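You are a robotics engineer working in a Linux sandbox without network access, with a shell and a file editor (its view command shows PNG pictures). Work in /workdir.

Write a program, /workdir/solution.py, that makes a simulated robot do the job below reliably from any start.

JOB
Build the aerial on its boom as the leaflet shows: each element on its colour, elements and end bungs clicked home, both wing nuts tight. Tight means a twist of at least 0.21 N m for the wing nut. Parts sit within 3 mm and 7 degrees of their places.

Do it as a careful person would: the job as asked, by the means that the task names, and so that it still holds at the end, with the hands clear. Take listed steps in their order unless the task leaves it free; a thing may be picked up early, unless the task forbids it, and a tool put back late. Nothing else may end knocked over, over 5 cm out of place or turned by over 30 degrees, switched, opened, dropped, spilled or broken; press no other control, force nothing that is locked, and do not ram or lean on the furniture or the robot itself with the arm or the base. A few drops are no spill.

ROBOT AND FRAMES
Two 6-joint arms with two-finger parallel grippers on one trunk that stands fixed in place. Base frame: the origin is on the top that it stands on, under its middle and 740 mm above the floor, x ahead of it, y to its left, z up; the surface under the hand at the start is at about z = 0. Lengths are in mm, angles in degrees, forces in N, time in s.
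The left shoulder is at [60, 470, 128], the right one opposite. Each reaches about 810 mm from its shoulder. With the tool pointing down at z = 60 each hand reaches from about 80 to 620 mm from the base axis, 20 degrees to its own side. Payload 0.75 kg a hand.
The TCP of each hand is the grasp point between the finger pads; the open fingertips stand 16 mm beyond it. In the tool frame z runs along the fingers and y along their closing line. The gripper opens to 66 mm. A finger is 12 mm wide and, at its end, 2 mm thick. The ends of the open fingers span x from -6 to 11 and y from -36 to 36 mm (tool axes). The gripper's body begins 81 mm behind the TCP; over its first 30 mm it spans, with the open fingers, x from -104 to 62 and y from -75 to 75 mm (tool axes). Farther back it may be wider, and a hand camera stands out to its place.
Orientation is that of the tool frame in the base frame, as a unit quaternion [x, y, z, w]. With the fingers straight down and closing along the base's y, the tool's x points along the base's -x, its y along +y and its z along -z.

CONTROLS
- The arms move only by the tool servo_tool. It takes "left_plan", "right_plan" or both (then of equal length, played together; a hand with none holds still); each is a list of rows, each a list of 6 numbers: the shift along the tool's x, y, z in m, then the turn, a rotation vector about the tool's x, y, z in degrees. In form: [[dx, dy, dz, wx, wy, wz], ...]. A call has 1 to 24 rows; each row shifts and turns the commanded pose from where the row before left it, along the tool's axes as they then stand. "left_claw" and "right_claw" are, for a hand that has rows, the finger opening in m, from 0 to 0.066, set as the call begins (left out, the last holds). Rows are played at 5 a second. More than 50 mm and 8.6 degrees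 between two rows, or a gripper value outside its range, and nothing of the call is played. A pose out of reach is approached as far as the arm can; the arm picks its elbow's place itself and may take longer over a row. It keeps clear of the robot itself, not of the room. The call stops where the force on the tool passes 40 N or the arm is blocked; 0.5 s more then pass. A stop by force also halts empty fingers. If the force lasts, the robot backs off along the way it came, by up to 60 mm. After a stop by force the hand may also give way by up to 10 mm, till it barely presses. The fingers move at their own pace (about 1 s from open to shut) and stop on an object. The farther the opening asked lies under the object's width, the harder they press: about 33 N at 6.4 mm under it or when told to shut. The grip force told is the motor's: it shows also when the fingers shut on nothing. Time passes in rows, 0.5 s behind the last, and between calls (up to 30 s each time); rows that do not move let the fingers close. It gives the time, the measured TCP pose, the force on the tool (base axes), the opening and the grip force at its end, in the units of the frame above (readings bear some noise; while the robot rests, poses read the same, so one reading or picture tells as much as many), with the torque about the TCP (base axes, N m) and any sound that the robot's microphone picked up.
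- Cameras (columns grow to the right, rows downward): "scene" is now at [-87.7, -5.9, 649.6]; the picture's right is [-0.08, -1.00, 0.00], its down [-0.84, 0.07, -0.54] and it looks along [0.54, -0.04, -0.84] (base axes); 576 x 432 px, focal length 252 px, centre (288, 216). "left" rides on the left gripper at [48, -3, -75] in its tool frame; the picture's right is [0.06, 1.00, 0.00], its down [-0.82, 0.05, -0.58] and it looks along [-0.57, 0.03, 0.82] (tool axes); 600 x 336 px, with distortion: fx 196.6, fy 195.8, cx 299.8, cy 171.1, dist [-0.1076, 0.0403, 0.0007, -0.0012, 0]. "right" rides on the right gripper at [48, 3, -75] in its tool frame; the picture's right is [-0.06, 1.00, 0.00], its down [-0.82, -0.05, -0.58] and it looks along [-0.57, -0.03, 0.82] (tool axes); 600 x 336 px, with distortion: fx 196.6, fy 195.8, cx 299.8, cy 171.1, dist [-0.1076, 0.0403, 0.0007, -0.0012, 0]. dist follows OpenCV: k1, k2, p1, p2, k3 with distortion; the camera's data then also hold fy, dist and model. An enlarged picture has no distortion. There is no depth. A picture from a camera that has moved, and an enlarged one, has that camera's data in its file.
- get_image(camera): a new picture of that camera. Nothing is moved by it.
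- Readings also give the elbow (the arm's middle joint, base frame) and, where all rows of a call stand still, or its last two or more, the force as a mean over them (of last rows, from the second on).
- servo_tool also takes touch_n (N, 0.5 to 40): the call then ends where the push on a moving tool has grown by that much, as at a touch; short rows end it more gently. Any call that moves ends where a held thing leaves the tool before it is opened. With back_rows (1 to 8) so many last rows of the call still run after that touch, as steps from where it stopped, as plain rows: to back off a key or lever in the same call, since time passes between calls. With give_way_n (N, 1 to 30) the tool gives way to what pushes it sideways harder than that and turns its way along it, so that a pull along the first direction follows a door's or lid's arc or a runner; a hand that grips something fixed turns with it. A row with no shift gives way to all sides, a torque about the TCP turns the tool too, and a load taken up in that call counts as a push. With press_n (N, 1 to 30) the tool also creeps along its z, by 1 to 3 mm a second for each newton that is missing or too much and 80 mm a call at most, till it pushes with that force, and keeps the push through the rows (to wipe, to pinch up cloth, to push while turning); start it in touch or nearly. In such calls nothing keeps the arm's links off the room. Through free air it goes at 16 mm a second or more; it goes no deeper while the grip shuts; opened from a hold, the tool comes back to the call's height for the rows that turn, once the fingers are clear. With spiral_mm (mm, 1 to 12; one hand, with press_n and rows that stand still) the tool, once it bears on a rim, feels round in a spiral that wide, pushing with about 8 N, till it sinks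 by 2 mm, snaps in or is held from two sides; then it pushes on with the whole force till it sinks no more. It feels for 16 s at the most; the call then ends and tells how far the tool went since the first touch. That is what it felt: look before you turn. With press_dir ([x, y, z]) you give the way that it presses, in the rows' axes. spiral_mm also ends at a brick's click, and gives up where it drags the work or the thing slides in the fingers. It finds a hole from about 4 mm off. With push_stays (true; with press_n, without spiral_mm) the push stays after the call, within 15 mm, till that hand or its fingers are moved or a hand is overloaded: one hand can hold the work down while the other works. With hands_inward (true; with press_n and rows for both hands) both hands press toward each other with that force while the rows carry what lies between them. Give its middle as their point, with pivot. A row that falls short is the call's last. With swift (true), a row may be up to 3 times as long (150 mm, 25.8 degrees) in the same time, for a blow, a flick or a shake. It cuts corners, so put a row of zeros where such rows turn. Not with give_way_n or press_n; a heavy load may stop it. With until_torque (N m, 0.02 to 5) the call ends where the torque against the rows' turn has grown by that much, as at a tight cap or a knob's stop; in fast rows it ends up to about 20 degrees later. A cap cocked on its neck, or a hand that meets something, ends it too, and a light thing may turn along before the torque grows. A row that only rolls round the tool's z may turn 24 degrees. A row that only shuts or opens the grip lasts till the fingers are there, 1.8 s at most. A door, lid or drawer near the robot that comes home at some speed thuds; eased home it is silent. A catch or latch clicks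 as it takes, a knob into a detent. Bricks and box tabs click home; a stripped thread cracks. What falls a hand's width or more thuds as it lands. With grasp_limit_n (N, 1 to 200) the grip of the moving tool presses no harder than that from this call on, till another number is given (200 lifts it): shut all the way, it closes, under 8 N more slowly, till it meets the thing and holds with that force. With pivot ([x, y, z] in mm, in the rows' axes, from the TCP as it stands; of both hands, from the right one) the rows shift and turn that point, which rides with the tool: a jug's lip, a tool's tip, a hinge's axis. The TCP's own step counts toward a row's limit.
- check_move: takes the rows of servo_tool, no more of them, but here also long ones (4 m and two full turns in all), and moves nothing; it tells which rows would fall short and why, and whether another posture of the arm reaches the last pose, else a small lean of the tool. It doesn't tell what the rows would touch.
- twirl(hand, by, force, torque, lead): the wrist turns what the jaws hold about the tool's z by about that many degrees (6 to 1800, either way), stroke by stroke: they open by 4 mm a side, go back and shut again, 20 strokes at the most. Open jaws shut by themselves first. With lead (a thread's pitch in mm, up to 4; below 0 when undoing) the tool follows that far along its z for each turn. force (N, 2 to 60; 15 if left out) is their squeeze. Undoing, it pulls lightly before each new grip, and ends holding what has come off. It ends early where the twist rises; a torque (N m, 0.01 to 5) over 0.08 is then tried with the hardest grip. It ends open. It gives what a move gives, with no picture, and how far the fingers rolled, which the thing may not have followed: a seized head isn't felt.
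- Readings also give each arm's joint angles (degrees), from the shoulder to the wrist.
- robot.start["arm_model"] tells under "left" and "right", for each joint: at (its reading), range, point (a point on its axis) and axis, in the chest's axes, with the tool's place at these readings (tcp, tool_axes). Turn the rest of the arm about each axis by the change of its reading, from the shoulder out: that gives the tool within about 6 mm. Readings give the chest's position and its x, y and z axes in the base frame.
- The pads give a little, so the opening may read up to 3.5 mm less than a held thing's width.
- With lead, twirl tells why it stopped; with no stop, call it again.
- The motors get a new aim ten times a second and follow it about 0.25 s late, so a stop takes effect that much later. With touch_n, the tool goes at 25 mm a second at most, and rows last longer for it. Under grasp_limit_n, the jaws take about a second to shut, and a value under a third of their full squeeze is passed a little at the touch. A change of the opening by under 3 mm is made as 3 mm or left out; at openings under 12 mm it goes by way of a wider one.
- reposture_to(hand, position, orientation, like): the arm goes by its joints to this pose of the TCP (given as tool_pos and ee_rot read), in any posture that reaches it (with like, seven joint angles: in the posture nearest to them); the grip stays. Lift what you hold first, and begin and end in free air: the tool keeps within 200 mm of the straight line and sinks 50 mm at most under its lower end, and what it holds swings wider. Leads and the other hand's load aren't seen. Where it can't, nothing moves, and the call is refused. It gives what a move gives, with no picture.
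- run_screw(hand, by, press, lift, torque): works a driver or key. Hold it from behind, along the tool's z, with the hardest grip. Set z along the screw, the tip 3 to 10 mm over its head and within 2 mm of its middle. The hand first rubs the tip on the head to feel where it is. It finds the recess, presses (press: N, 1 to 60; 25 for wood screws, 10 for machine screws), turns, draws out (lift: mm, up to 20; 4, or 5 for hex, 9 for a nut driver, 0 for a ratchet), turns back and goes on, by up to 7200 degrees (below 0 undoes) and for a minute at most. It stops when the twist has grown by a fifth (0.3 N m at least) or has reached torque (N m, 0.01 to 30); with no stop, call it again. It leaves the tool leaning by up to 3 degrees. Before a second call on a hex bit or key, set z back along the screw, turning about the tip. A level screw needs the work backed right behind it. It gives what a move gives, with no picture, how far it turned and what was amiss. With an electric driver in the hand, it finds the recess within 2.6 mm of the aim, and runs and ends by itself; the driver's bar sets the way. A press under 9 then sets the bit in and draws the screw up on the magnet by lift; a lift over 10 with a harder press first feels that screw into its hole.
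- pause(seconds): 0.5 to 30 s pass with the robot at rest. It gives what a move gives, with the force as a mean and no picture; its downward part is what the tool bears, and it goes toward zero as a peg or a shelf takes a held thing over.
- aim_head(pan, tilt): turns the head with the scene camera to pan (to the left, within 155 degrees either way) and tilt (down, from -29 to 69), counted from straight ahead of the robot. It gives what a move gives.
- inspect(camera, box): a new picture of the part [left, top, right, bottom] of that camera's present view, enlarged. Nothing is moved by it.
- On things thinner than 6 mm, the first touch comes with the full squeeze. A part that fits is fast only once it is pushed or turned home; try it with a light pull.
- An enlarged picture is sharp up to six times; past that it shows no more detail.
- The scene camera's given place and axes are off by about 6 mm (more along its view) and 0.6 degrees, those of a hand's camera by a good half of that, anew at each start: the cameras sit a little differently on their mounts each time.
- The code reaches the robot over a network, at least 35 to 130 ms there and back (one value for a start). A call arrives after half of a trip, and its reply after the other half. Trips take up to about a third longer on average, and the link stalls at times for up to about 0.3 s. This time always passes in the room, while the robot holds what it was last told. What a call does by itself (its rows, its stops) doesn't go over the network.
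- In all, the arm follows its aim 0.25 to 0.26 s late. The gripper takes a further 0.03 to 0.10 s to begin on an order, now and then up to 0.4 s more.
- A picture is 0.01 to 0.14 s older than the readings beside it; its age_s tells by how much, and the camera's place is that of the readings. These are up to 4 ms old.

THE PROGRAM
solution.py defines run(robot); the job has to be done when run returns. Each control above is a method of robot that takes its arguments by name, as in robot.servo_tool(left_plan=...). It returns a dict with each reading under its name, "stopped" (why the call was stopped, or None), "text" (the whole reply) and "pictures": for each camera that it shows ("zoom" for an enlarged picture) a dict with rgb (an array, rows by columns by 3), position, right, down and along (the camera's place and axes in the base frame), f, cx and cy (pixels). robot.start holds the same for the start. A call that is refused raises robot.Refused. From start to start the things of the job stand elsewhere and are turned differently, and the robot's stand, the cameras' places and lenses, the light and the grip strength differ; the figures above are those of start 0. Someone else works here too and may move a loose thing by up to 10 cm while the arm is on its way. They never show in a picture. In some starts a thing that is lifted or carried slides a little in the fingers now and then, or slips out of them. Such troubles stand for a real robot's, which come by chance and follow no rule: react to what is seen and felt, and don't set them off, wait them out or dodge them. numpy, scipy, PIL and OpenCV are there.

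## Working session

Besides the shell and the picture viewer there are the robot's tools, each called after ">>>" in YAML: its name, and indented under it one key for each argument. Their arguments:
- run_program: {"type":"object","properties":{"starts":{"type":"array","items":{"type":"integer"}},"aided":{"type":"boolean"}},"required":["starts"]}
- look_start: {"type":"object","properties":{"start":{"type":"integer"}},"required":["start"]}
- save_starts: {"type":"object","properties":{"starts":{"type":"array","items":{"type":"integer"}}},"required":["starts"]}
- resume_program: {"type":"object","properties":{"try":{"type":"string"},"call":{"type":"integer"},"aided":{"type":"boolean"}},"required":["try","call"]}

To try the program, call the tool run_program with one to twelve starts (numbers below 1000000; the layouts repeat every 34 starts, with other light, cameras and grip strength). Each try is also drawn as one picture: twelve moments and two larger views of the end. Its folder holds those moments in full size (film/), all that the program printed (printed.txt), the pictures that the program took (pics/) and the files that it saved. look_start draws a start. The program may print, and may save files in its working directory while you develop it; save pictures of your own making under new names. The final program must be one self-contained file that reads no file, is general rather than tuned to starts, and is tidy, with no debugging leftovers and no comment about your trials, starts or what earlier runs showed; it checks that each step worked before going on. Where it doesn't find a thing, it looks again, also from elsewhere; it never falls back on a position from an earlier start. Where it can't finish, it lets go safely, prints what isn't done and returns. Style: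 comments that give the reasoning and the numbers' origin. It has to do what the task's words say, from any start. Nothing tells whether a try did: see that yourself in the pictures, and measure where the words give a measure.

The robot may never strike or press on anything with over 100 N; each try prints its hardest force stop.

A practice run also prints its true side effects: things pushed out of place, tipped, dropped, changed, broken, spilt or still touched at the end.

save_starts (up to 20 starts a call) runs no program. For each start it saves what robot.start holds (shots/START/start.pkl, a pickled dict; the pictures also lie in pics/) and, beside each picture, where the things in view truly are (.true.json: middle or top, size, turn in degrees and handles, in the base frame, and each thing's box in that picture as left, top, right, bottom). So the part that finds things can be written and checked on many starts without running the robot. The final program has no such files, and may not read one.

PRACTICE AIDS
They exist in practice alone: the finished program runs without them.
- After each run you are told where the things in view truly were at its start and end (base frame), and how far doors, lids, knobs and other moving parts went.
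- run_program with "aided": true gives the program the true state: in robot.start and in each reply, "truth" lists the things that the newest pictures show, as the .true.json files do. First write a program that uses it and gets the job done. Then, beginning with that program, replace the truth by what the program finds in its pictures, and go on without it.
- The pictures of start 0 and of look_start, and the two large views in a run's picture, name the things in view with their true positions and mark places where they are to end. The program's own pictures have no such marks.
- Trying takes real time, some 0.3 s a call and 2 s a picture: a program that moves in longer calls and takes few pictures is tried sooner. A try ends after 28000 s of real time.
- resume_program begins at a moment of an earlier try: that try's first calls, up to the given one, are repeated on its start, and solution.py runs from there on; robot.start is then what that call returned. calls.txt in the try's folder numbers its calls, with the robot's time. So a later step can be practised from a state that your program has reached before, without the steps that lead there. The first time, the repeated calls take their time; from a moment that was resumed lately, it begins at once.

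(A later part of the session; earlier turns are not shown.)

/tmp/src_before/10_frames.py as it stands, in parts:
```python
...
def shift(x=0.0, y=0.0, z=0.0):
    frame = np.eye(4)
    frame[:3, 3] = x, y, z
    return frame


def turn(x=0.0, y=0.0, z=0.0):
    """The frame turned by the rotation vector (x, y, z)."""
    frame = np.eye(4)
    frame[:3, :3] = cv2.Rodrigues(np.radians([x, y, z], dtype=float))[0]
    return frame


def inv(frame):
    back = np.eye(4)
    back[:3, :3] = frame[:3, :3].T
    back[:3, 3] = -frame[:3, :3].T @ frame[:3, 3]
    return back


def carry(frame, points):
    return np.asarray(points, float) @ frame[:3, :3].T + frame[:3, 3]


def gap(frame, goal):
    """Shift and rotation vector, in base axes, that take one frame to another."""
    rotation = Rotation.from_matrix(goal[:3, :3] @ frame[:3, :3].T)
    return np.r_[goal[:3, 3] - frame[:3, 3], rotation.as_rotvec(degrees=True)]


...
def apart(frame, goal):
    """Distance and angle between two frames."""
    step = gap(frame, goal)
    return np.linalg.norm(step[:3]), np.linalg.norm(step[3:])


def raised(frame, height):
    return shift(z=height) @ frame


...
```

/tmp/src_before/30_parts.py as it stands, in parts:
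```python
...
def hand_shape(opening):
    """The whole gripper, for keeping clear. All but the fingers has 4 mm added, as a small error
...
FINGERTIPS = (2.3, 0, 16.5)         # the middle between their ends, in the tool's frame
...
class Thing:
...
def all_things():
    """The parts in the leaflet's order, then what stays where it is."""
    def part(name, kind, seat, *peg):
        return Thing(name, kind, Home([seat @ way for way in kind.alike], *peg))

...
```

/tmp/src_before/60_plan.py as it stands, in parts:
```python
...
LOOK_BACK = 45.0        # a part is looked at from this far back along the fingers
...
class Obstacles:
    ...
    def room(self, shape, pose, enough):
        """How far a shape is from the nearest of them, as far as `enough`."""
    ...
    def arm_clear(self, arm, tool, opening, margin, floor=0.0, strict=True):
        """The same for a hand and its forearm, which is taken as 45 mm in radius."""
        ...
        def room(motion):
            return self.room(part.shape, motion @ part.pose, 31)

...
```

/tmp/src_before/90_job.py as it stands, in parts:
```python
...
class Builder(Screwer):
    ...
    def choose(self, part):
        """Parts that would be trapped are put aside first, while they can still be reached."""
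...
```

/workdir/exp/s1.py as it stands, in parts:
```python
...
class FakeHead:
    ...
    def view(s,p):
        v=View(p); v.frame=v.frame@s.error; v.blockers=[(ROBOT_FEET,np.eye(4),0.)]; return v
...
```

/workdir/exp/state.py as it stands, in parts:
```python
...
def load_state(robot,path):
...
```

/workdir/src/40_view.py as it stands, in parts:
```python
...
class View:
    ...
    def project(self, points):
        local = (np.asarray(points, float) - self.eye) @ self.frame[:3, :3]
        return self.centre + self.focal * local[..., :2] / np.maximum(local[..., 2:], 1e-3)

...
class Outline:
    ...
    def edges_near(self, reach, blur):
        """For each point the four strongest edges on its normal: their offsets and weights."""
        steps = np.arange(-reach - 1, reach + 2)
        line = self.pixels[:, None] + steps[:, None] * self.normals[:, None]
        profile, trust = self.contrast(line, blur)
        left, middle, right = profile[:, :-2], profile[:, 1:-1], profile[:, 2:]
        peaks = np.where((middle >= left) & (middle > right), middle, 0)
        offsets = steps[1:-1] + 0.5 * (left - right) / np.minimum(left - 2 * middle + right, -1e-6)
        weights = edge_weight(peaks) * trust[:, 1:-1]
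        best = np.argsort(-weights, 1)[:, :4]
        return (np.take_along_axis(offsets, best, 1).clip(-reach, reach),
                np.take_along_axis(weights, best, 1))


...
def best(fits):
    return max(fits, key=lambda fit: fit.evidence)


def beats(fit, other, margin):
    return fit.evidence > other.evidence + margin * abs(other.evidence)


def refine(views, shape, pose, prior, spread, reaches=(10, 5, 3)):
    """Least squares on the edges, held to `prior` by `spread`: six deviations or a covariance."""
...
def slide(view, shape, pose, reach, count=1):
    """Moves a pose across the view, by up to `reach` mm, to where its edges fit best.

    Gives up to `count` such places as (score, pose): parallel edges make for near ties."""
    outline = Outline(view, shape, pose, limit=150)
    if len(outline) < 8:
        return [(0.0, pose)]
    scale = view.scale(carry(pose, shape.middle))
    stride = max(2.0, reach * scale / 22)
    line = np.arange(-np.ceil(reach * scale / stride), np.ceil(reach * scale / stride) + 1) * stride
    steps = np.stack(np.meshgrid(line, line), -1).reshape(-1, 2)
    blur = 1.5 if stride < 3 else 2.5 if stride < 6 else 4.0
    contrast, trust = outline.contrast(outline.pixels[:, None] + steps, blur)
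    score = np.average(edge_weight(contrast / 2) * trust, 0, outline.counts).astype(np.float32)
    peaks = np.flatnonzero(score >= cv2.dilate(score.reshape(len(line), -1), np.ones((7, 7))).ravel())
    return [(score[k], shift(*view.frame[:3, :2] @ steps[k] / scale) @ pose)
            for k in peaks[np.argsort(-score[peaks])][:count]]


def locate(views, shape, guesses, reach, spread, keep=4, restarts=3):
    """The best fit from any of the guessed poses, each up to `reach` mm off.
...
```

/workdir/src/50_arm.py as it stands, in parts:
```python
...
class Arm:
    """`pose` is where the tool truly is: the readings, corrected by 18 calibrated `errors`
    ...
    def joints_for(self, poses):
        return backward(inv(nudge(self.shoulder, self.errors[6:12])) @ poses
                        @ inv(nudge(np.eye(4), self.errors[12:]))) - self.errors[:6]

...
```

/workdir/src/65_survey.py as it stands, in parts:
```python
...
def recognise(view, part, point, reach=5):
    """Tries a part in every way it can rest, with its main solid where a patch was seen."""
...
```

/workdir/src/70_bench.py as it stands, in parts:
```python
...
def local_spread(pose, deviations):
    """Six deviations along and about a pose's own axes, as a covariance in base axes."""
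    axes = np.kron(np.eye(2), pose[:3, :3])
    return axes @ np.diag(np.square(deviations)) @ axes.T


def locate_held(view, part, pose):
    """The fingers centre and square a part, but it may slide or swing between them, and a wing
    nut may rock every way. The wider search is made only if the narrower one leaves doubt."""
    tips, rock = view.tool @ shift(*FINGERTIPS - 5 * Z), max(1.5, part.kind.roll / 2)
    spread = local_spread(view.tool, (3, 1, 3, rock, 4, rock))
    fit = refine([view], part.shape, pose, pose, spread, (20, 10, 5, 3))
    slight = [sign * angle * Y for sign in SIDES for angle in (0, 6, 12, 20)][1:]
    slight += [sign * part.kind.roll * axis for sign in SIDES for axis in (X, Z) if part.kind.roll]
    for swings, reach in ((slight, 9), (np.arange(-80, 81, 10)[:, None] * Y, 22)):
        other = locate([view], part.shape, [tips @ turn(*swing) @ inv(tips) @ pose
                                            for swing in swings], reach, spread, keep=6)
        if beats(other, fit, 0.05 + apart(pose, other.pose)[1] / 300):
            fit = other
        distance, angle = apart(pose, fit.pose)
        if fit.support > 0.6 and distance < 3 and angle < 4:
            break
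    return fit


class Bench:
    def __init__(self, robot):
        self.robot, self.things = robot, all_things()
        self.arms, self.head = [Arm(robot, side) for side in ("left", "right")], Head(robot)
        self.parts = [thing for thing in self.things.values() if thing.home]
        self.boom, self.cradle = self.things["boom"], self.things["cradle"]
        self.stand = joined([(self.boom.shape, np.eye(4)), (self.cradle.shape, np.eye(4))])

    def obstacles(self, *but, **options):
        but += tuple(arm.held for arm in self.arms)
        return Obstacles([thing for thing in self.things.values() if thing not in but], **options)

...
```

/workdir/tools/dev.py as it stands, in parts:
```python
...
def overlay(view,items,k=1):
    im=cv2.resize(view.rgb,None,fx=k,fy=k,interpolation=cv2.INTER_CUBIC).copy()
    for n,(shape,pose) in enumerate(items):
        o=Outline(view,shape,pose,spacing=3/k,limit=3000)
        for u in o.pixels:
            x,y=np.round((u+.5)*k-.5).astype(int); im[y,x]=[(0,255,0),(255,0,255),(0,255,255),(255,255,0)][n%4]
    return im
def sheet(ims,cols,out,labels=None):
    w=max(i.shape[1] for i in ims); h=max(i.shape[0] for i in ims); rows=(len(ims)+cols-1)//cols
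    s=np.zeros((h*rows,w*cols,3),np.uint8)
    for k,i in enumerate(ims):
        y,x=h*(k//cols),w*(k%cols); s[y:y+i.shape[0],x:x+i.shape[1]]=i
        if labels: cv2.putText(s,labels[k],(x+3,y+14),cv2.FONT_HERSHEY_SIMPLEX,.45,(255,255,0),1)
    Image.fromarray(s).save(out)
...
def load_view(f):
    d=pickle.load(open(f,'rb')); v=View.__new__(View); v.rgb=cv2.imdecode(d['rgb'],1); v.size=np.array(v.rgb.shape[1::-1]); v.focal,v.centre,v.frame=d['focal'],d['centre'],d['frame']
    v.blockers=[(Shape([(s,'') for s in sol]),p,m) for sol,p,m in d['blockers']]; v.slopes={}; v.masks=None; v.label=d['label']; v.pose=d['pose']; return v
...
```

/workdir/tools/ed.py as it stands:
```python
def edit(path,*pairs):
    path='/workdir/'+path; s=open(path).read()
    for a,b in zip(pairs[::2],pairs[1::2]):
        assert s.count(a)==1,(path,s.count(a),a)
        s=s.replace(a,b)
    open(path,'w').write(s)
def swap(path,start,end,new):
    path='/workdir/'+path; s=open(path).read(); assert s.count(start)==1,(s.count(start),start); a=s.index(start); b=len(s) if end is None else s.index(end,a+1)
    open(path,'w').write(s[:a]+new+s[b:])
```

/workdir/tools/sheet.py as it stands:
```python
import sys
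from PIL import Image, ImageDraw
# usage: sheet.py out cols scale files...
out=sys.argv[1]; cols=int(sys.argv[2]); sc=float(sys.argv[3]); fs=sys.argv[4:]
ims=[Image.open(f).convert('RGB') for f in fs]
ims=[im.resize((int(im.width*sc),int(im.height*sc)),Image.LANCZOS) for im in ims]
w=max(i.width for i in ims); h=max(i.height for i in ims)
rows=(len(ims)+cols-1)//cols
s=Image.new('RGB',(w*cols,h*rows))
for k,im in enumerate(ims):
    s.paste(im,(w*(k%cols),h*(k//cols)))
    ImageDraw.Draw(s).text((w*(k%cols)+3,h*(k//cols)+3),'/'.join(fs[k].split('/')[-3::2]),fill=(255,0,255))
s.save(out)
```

```bash
cd /workdir && cat exp/off.py; cat > exp/h1.py <<'EOF'
exec(open('/workdir/tools/dev.py').read()); exec(open('/workdir/exp/state.py').read())
class R:
    def pause(s,**k): return None
def offline(path):
    real=Arm.note; Arm.note=lambda s,r:None
    b=load_state(R(),path); Arm.note=real; return b
EOF
cat > /tmp/t.py <<'EOF'
exec(open('/workdir/exp/h1.py').read())
b=offline('runs/039_start16/state956.pkl'); p=b.things['first nut']; print(p.pose)
moved,m=b.choose(p); arm=m.arm; goal=m.taken@m.hold.tool@shift(z=-LOOK_BACK); print(goal,arm.joints_for(goal),arm.joints_for(m.taken@m.hold.tool),arm.joints,arm.opening)
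ob=b.obstacles()
for z in range(0,300,20):
    t=raised(goal,z); print(z,arm.joints_for(t),ob.room(hand_shape(22),t,30),ob.arm_clear(arm,t,22,.5,.5,False))
EOF
python3 /tmp/t.py; grep -n "MOVE 345" -A22 runs/039_start19/printed.txt | cut -c1-170;  awk -F'[# ]' '$2>=350 && $2<=368' runs/039_start19/log.txt | cut -c1-200
```

```text
"""offline helpers: a bench without robot"""
exec(open('/workdir/tools/dev.py').read())
def debug_view(*a): pass
def fake_arm(side,errors=None):
    a=Arm.__new__(Arm); a.side=side; a.sign=1 if side=='left' else -1; a.shoulder=shift(60,470*a.sign,128.1); a.errors=np.zeros(18) if errors is None else errors
    a.held=a.grip=None; a.opening=66; a.width=0; a.joints=a.joints_for(shift(250,470*a.sign,300)@DOWN); return a
def load_offline(path,cls):
    T,A,n=pickle.load(open(path,'rb'))[:3]; things=all_things()
    for k,(p,s) in T.items(): things[k].pose,things[k].seat=p,s
    b=cls.__new__(cls); b.things,b.boom,b.cradle=things,things['boom'],things['cradle']; b.arms=[]; b.parts=list(things.values())[:13]
    for d in A:
        a=Arm.__new__(Arm); a.__dict__.update(d); a.held=things.get(a.held); b.arms.append(a)
    return b
[[   0.99    0.08   -0.12  238.3 ]
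 [  -0.12   -0.02   -0.99 -133.23]
 [  -0.09    1.     -0.01    8.21]
 [   0.      0.      0.      1.  ]]
[[   0.45    0.81    0.39  201.6 ]
 [   0.52   -0.59    0.62 -182.09]
 [   0.73   -0.08   -0.68   47.63]
 [   0.      0.      0.      1.  ]] [  64.19   -9.76  157.29 -156.13   15.13   -8.87] [  62.96    3.68  152.08 -165.15   22.88   -0.45] [ -6.79 -28.41 103.86   4.79 104.22  -4.8 ] 29.9
0 [  64.19   -9.76  157.29 -156.13   15.13   -8.87] 30.0 True
20 [  64.24  -15.17  155.93 -142.25    9.1   -23.04] 30.0 True
40 [  64.3   -19.91  154.19 -103.76    5.08  -61.81] 30.0 True
60 [  64.36  -23.96  152.12  -49.3     6.36 -116.55] 30.0 True
80 [  64.41  -27.36  149.76  -26.52   10.82 -139.57] 30.0 True
100 [  64.47  -30.14  147.15  -17.52   15.74 -148.81] 30.0 True
120 [  64.52  -32.35  144.31  -12.99   20.56 -153.58] 30.0 True
140 [  64.58  -34.07  141.26  -10.31   25.17 -156.48] 30.0 True
160 [  64.64  -35.33  138.04   -8.57   29.57 -158.44] 30.0 True
180 [  64.69  -36.21  134.64   -7.35   33.76 -159.87] 30.0 True
200 [  64.75  -36.73  131.09   -6.46   37.78 -160.98] 30.0 True
220 [  64.81  -36.93  127.38   -5.78   41.66 -161.86] 30.0 True
240 [  64.86  -36.86  123.52   -5.26   45.41 -162.6 ] 30.0 True
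260 [  64.92  -36.52  119.49   -4.84   49.06 -163.23] 30.0 True
280 [  64.98  -35.94  115.31   -4.5    52.65 -163.79] 30.0 True
142:MOVE 345 red element right 10 move [ 382. -645.    9.] [ 470. -500.]
143-[v123]  spot red element 0.69 [-1.69  2.17  0.86  0.16  0.07  0.54]
144-[v124]  spot red element 0.75 [-0.71 -0.2  -0.78 -0.32  0.16  0.54]
145-  closed 21.4 22 [ 0.15 -0.14  0.59 -0.1  -0.14  0.11]
146-  grip red element 0.25 0.63 [-0.36  0.26  2.77 -0.37 -0.54 -0.66] [  0.61  -0.01   0.78   0.46 -22.64  -0.39] 20.9
147-[v125]Trying again: no clear way for the right hand
148-  grip red element 0.63 0.63 [-0.1   0.03 -0.38 -0.02 -1.02 -0.02] [-0.1   0.03 -0.36 -0.01 -1.02 -0.02] 20.9
149-[v126]  grip red element 0.62 0.62 [ 0.02 -0.01 -0.02  0.08 -0.27  0.14] [-0.    0.01 -0.1   0.11 -0.48  0.14] 20.9
150-[v127][v128]  spot red element 0.67 [-0.56  0.39  0.37  0.21  0.78 -0.16]
151-STATE 368 wall 554 cpu 146 sim 676
152-MOVE 376 red element right 10 move [ 469. -500.    9.] [ 470. -500.]
153-[v129]  spot red element 0.24 [-2.11 -3.3  23.09  0.41 -0.31 -1.78]
154-Trying again: the red element is not where it was
155-STATE 384 wall 577 cpu 153 sim 704
156-[v130]  search red element [ 517. -437.] 0.6 0.6
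157-MOVE 393 red element right 10 move [ 516. -436.    9.] [ 470. -470.]
158-[v131]  spot red element 0.69 [-2.47  0.26 -0.65 -0.18  0.09 -0.59]
159-[v132]  spot red element 0.76 [-0.77  1.18 -0.93  0.11  0.6   0.89]
160-  closed 21.4 22 [ 0.3  -0.62  0.47  0.03 -0.04 -0.1 ]
161-  grip red element 0.7 0.68 [-0.05 -0.34 -0.18  1.34 -0.41  0.25] [-0.08 -0.37 -0.17  1.38 -0.47  0.27] 21.4
162-[v133]  grip red element 0.62 0.62 [ 0.29 -0.18  0.54  0.14  1.35  0.06] [ 0.24 -0.17  0.5   0.15  1.18  0.05] 21.4
163-[v134][v135]  spot red element 0.61 [ 1.32 -0.14 -0.8   0.54 -0.91  0.18]
164-STATE 413 wall 619 cpu 159 sim 756
#350 [520] servo_tool {'right_plan': 7} t=636 p=[ 388.4 -640.3   29.7] q=[-19.5  38.6   0.   81.4 -14.9 100.7 156.9] F=[ 3.4 -0.6 -0.4] T=[ 0.01  0.03 -0.01] w=36.1 g=0 | 
#351 [521] servo_tool {'right_plan': 4} t=638 p=[ 388.7 -640.4   37. ] q=[-19.5  37.6   0.   81.4 -14.9 101.2 156.8] F=[ 1.1 -0.8 -0.8] T=[-0.02 -0.12 -0.01] w=36.1 g=0 | 
#352 [521] inspect {'camera': 'right', 'box': [204, 33, 479, 187]} | 
#353 [522] servo_tool {'right_plan': 6} t=640 p=[ 373.6 -641.9   21.2] q=[-20.   36.9   0.   86.4 -15.8  96.8 157.2] F=[ 2.5 -0.8 -1.4] T=[ 0.01 -0.06  0.01] w=36.1 g=0 | 
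#354 [524] servo_tool {'right_claw': 0.0, 'right_plan': 7} t=642 p=[ 373.5 -641.8   21.4] q=[-20.   36.8   0.   86.5 -15.8  96.8 157.2] F=[ 1.67 -0.6  -0.31] T=[ 0.01 -0.03  0.03] w=21.4 g=33 | 
#355 [526] servo_tool {'right_plan': 12} t=645 p=[ 371.7 -641.9   81. ] q=[-20.2  30.9   0.   84.3 -16.2 104.7 154.6] F=[ 2.2 -0.4 -1.3] T=[0.04 0.04 0.  ] w=20.9 g=33 | 
#356 [526] inspect {'camera': 'right', 'box': [131, 66, 462, 251]} | 
#357 [536] pause {'seconds': 0.5} | 
#358 [536] pause {'seconds': 0.5} | 
#359 [537] inspect {'camera': 'right', 'box': [131, 66, 462, 251]} | 
#360 [542] servo_tool {'right_plan': 24} t=659 p=[ 409.6 -583.2   82. ] q=[-16.6  26.4   0.   85.9  -2.5  96.7  35.6] F=[ 5.4 -2.2 -0.4] T=[0.02 0.09 0.02] w=20.9 g=33 | 
#361 [545] servo_tool {'right_plan': 24} t=664 p=[ 448.9 -518.6   89. ] q=[-13.2  22.4   0.   88.6  11.9  86.8 -88.3] F=[ 5.8 -1.8 -0.3] T=[0.06 0.08 0.07] w=20.9 g=33 | 
#362 [548] servo_tool {'right_plan': 13} t=667 p=[ 464.  -493.1   78.5] q=[ -11.8   21.8    0.    91.8   17.8   79.5 -136.2] F=[ 1.3 -1.5 -0.1] T=[0.   0.   0.03] w=20.9 g=33 | 
#363 [548] inspect {'camera': 'right', 'box': [131, 66, 462, 251]} | 
#364 [550] servo_tool {'right_plan': 9} t=670 p=[ 465.1 -493.1   33.1] q=[ -11.8   26.1    0.    94.4   18.4   73.2 -138.3] F=[0.4 0.5 0.6] T=[0.03 0.06 0.03] w=20.9 g=33 | 
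#365 [551] servo_tool {'right_plan': 4} t=671 p=[ 463.7 -492.5   31.4] q=[ -12.    26.1    0.    95.    18.9   72.8 -138.4] F=[ 2.3 -0.4  3.9] T=[-0.03  0.03  0.  ] w=20.9 g=33 | 
#366 [552] servo_tool {'right_claw': 0.031, 'right_plan': 7} t=674 p=[ 463.4 -492.5   31.3] q=[ -12.    26.1    0.    95.    18.9   72.8 -138.4] F=[ 1.06 -0.26  0.44] T=[ 0.02  0.01 -0.01] w=30.8 g=0 
#367 [553] servo_tool {'right_plan': 8} t=676 p=[ 468.4 -506.    66.7] q=[ -13.5   24.8    0.    89.7   18.    80.4 -137.5] F=[-1.9  0.5 -1.3] T=[-0.08 -0.09 -0.01] w=30.8 g=0 | 
#368 [554] inspect {'camera': 'right', 'box': [185, 13, 481, 179]} | 
```

```bash
cd /workdir && R=runs/039_start19; python3 tools/sheet.py /tmp/a.png 3 0.62 $R/v124.jpg $R/v125.jpg $R/v126.jpg $R/v127.jpg $R/v128.jpg $R/v129.jpg $R/v304.jpg $R/v305.jpg $R/v237.jpg
```

```text
(no output)
```

View /tmp/a.png

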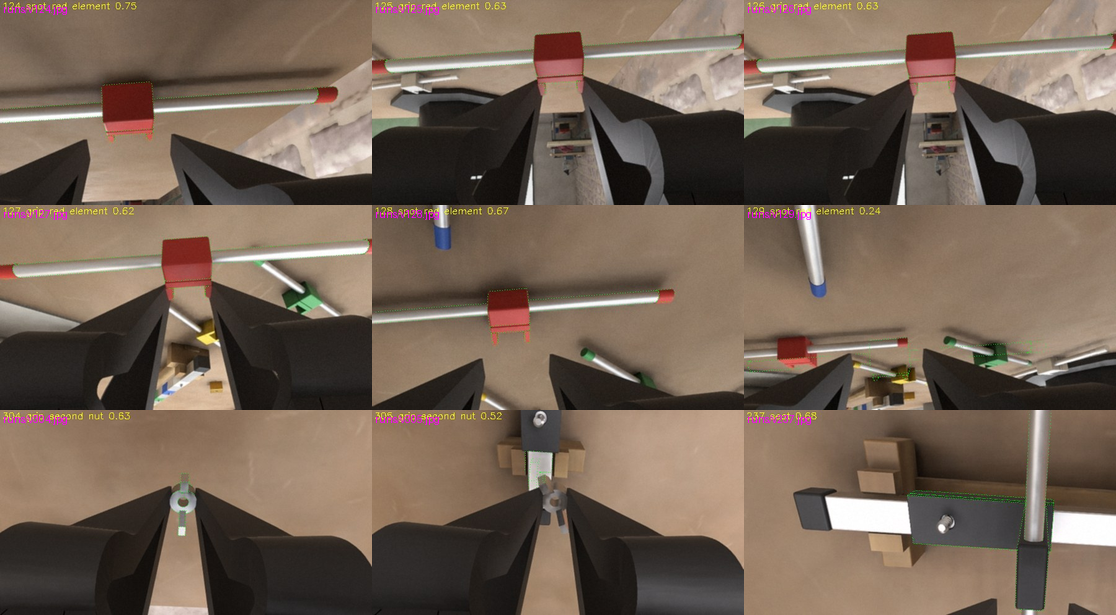

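```bash
cd /workdir && cat > /tmp/t.py <<'EOF'
exec(open('/workdir/tools/dev.py').read())
T=all_things(); p=T['first nut']; ims=[]
for n in (304,305,306,310):
    v=load_view('runs/039_start19/v%d.pkl'%n); c=(v.project(carry(v.pose,p.shape.middle))*3).astype(int)
    for items in ([],[(p.shape,v.pose)]):
        ims.append(overlay(v,items,3)[c[1]-170:c[1]+170,c[0]-150:c[0]+150])
sheet(ims[::2]+ims[1::2],4,'/tmp/a.png')
EOF
python3 /tmp/t.py;  awk -F'[# ]' '$2>=1390 && $2<=1402' runs/039_start19/log.txt | cut -c1-220
```

```text
#1390 [2129] inspect {'camera': 'left', 'box': [225, 88, 373, 170]} | 
#1391 [2130] servo_tool {'left_plan': 6} t=2434 p=[ 134.9 -106.9   23. ] q=[ 81.8  56.2   0.   38.3   2.3  85.5 -96.7] F=[1.  0.2 2.1] T=[0.03 0.   0.02] w=27.8 g=0 | 
#1392 [2131] servo_tool {'left_plan': 4} t=2436 p=[ 134.1 -110.4   30.8] q=[ 81.9  56.4   0.   36.3   2.3  86.6 -96. ] F=[-0.5  7.8 -1.6] T=[-0.13  0.    0.01] w=28.1 g=0 | 
#1393 [2132] servo_tool {'left_plan': 4} t=2437 p=[ 133.3 -108.    22.9] q=[ 81.9  56.4   0.   37.9   2.4  85.6 -96.4] F=[ 0.6 -4.7  5.2] T=[0.17 0.02 0.01] w=28.1 g=1 | 
#1394 [2132] servo_tool {'left_plan': 4} t=2439 p=[ 133.3 -108.2   25.6] q=[ 81.9  56.4   0.   37.4   2.4  86.1 -96.1] F=[ 1.2 -4.4  1.2] T=[0.11 0.02 0.03] w=28.1 g=0 | 
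#1395 [2133] servo_tool {'left_plan': 4} t=2440 p=[ 134.5 -108.8   27. ] q=[ 81.9  56.3   0.   37.2   2.1  86.1 -96.5] F=[-0.6  6.1 -1.2] T=[-0.11  0.01 -0.02] w=28.1 g=0 | 
#1396 [2135] servo_tool {'left_claw': 0.0, 'left_plan': 7} t=2442 p=[ 134.5 -109.    27.4] q=[ 81.9  56.3   0.   37.1   2.1  86.2 -96.5] F=[-0.68  5.45 -0.05] T=[-0.1  -0.04 -0.01] w=12.4 g=33 | 
#1397 [2137] servo_tool {'left_plan': 12} t=2445 p=[ 135.1 -107.6   83.8] q=[ 81.9  58.3   0.   22.4   2.1  99.3 -96.4] F=[ 1.2 -3.9  1. ] T=[ 0.14  0.02 -0.03] w=12.4 g=33 | 
#1398 [2138] inspect {'camera': 'left', 'box': [129, 64, 470, 255]} | 
#1399 [2143] servo_tool {'left_plan': 24} t=2451 p=[246.9 -17.5 166.1] q=[67.9 36.5  0.  47.4  2.8 96.9 -2.4] F=[ 2.7 -7.5  1.2] T=[0.14 0.   0.01] w=11.7 g=33 | 
#1400 [2149] servo_tool {'left_plan': 24} t=2456 p=[349.5  86.9 163.6] q=[ 51.4  25.4   0.   66.6   3.8  88.6 110.6] F=[ 3.6 -4.7  1.1] T=[0.11 0.02 0.01] w=11.7 g=33 | 
#1401 [2152] servo_tool {'left_plan': 13} t=2460 p=[367.3 118.1  92.7] q=[ 47.3  24.3   0.   82.1   3.9  73.1 138.7] F=[-0.2  1.5 -0.7] T=[-0.11 -0.05  0.01] w=11.7 g=33 | 
#1402 [2153] inspect {'camera': 'left', 'box': [129, 64, 470, 255]} | 
```

View /tmp/a.png

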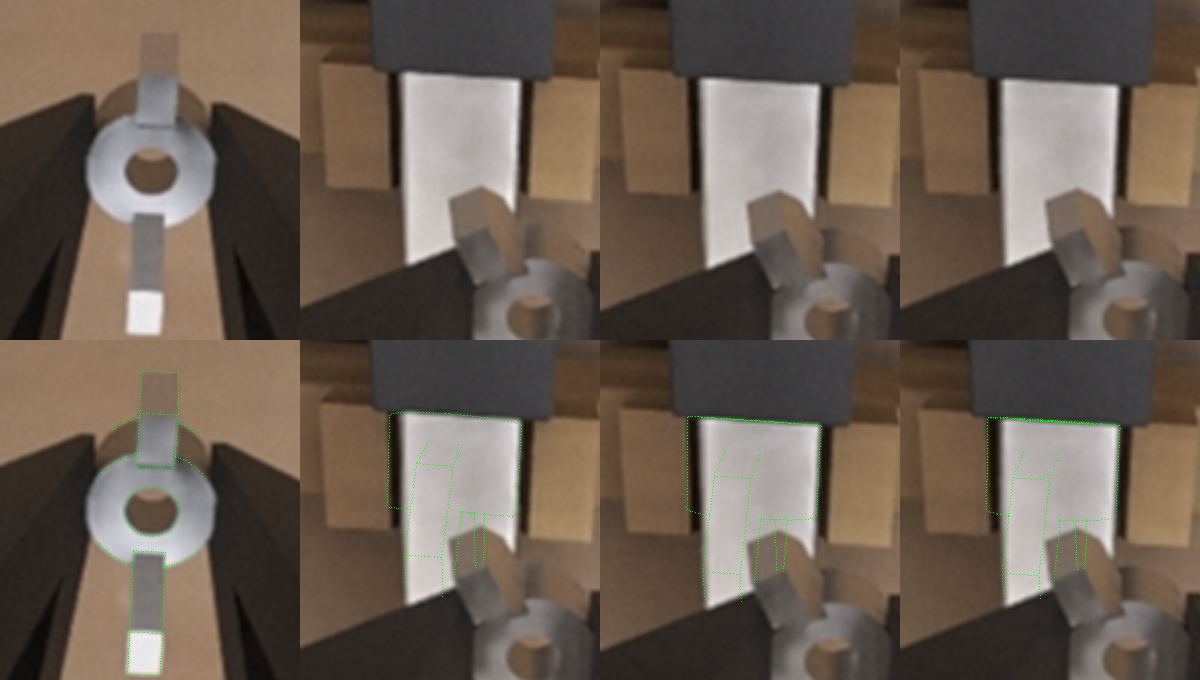

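```bash
cd /workdir && python3 - <<'EOF'
import sys; sys.path.insert(0,'tools')
from ed import *
edit('src/40_view.py',
'''        best = np.argsort(-weights, 1)[:, :4]
        return (np.take_along_axis(offsets, best, 1).clip(-reach, reach),
                np.take_along_axis(weights, best, 1))''','''        strongest = np.argsort(-weights, 1)[:, :4]
        return (np.take_along_axis(offsets, strongest, 1).clip(-reach, reach),
                np.take_along_axis(weights, strongest, 1))''',
'''    """Moves a pose across the view, by up to `reach` mm, to where its edges fit best.

    Gives up to `count` such places as (score, pose): parallel edges make for near ties."""''',
'''    """Moves a pose across the view to where its edges fit best, by up to `reach` mm (one number,
    or one for the columns and one for the rows).

    Gives up to `count` such places as (score, pose): parallel edges make for near ties."""''',
'''    stride = max(2.0, reach * scale / 22)
    line = np.arange(-np.ceil(reach * scale / stride), np.ceil(reach * scale / stride) + 1) * stride
    steps = np.stack(np.meshgrid(line, line), -1).reshape(-1, 2)
''','''    stride = max(2.0, np.max(reach) * scale / 22)
    lines = [np.arange(-n, n + 1) * stride for n in np.ceil(np.ones(2) * reach * scale / stride)]
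    steps = np.stack(np.meshgrid(*lines), -1).reshape(-1, 2)
''','''    peaks = np.flatnonzero(score >= cv2.dilate(score.reshape(len(line), -1), np.ones((7, 7))).ravel())
''','''    highest_near = cv2.dilate(score.reshape(len(lines[1]), -1), np.ones((7, 7))).ravel()
    peaks = np.flatnonzero(score >= highest_near)
''')
swap('src/70_bench.py','def locate_held(','class Bench:','''def locate_held(view, part, pose):
    """The fingers centre and square a part, but it may slide or swing between them, and a wing
    nut may rock and spin too. The wider search is made only if the narrower one leaves doubt."""
    tips, rock = view.tool @ shift(*FINGERTIPS - 5 * Z), max(1.5, part.kind.roll / 2)
    spread = local_spread(view.tool, (3, 1, 3, rock, 4, rock))
    fit = refine([view], part.shape, pose, pose, spread, (20, 10, 5, 3))
    slight = [angle * Y for angle in (0, 6, -6, 12, -12, 20, -20)]
    wide = [angle * Y for angle in range(-80, 81, 10)]
    if part.kind.roll:
        slight += [12 * X, -12 * X] + [angle * Z for angle in (12, -12, 24, -24)]
        wide += itertools.product((-12, 0, 12), (-20, 0, 20), (-45, -30, -15, 15, 30, 45))
    for swings, reach in ((slight, 9), (wide, 22)):
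        other = locate([view], part.shape, [tips @ turn(*swing) @ inv(tips) @ pose
                                            for swing in swings], (1.5, reach), spread, keep=6)
        if beats(other, fit, 0.05 + apart(pose, other.pose)[1] / 300):
            fit = other
        distance, angle = apart(pose, fit.pose)
        if fit.support > 0.6 and distance < 3 and angle < 4:
            break
    return fit


''')
EOF
cat > /tmp/t.py <<'EOF'
exec(open('/workdir/tools/dev.py').read())
T=all_things(); p=T['first nut']; ims=[]; labs=[]
v0=load_view('runs/039_start19/v304.pkl'); grip=inv(v0.blockers[0][1])@v0.pose
for n in (305,306,310):
    v=load_view('runs/039_start19/v%d.pkl'%n); v.tool=v.blockers[0][1]; t=time.time(); f=locate_held(v,p,v.tool@grip); print(f.support,f.evidence,gap(grip,inv(v.tool)@f.pose),time.time()-t)
    c=(v.project(carry(f.pose,p.shape.middle))*3).astype(int); ims.append(overlay(v,[(p.shape,f.pose)],3)[c[1]-170:c[1]+170,c[0]-150:c[0]+150])
v=load_view('runs/039_start16/v231.pkl'); f=locate([v],p.shape,[v.pose],18,p.kind.resting_spread); g=recognise(v,p,carry(v.pose,p.kind.core.mean(0)),18)
for f in (f,g):
    print(f.support,f.evidence,f.pose)
    c=(v.project(carry(f.pose,p.shape.middle))*3).astype(int); ims.append(overlay(v,[(p.shape,f.pose)],3)[max(0,c[1]-170):c[1]+170,c[0]-250:c[0]+250])
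v=load_view('runs/039_start16/v230.pkl'); c=(v.project(carry(v.pose,p.shape.middle))*3).astype(int); ims.append(overlay(v,[(p.shape,v.pose)],3)[max(0,c[1]-170):c[1]+170,c[0]-150:c[0]+150]); print(v.pose)
sheet(ims,3,'/tmp/a.png')
EOF
python3 /tmp/t.py
```

```text
0.5928774881760671 18.011965522828138 [ -0.28  -0.     0.85   0.1    0.28 -25.27] 0.6496908664703369
0.6044489103944976 18.79464606835366 [ -0.25  -0.02   0.82   0.12   0.35 -25.22] 0.7621963024139404
0.6172498595488288 19.003266586974846 [ -0.22  -0.02   0.78   0.19   0.37 -25.08] 0.8719489574432373
0.3947861538495593 9.800888308044431 [[   0.99    0.1    -0.12  238.12]
 [  -0.12   -0.02   -0.99 -133.45]
 [  -0.1     1.     -0.01    8.35]
 [   0.      0.      0.      1.  ]]
0.3648865848349211 6.674666693352219 [[   1.     -0.01   -0.06  239.31]
 [  -0.06    0.01   -1.   -129.96]
 [   0.01    1.      0.01    5.6 ]
 [   0.      0.      0.      1.  ]]
[[   0.92   -0.36   -0.12  238.77]
 [  -0.11    0.06   -0.99 -135.12]
 [   0.37    0.93    0.02    7.35]
 [   0.      0.      0.      1.  ]]
```

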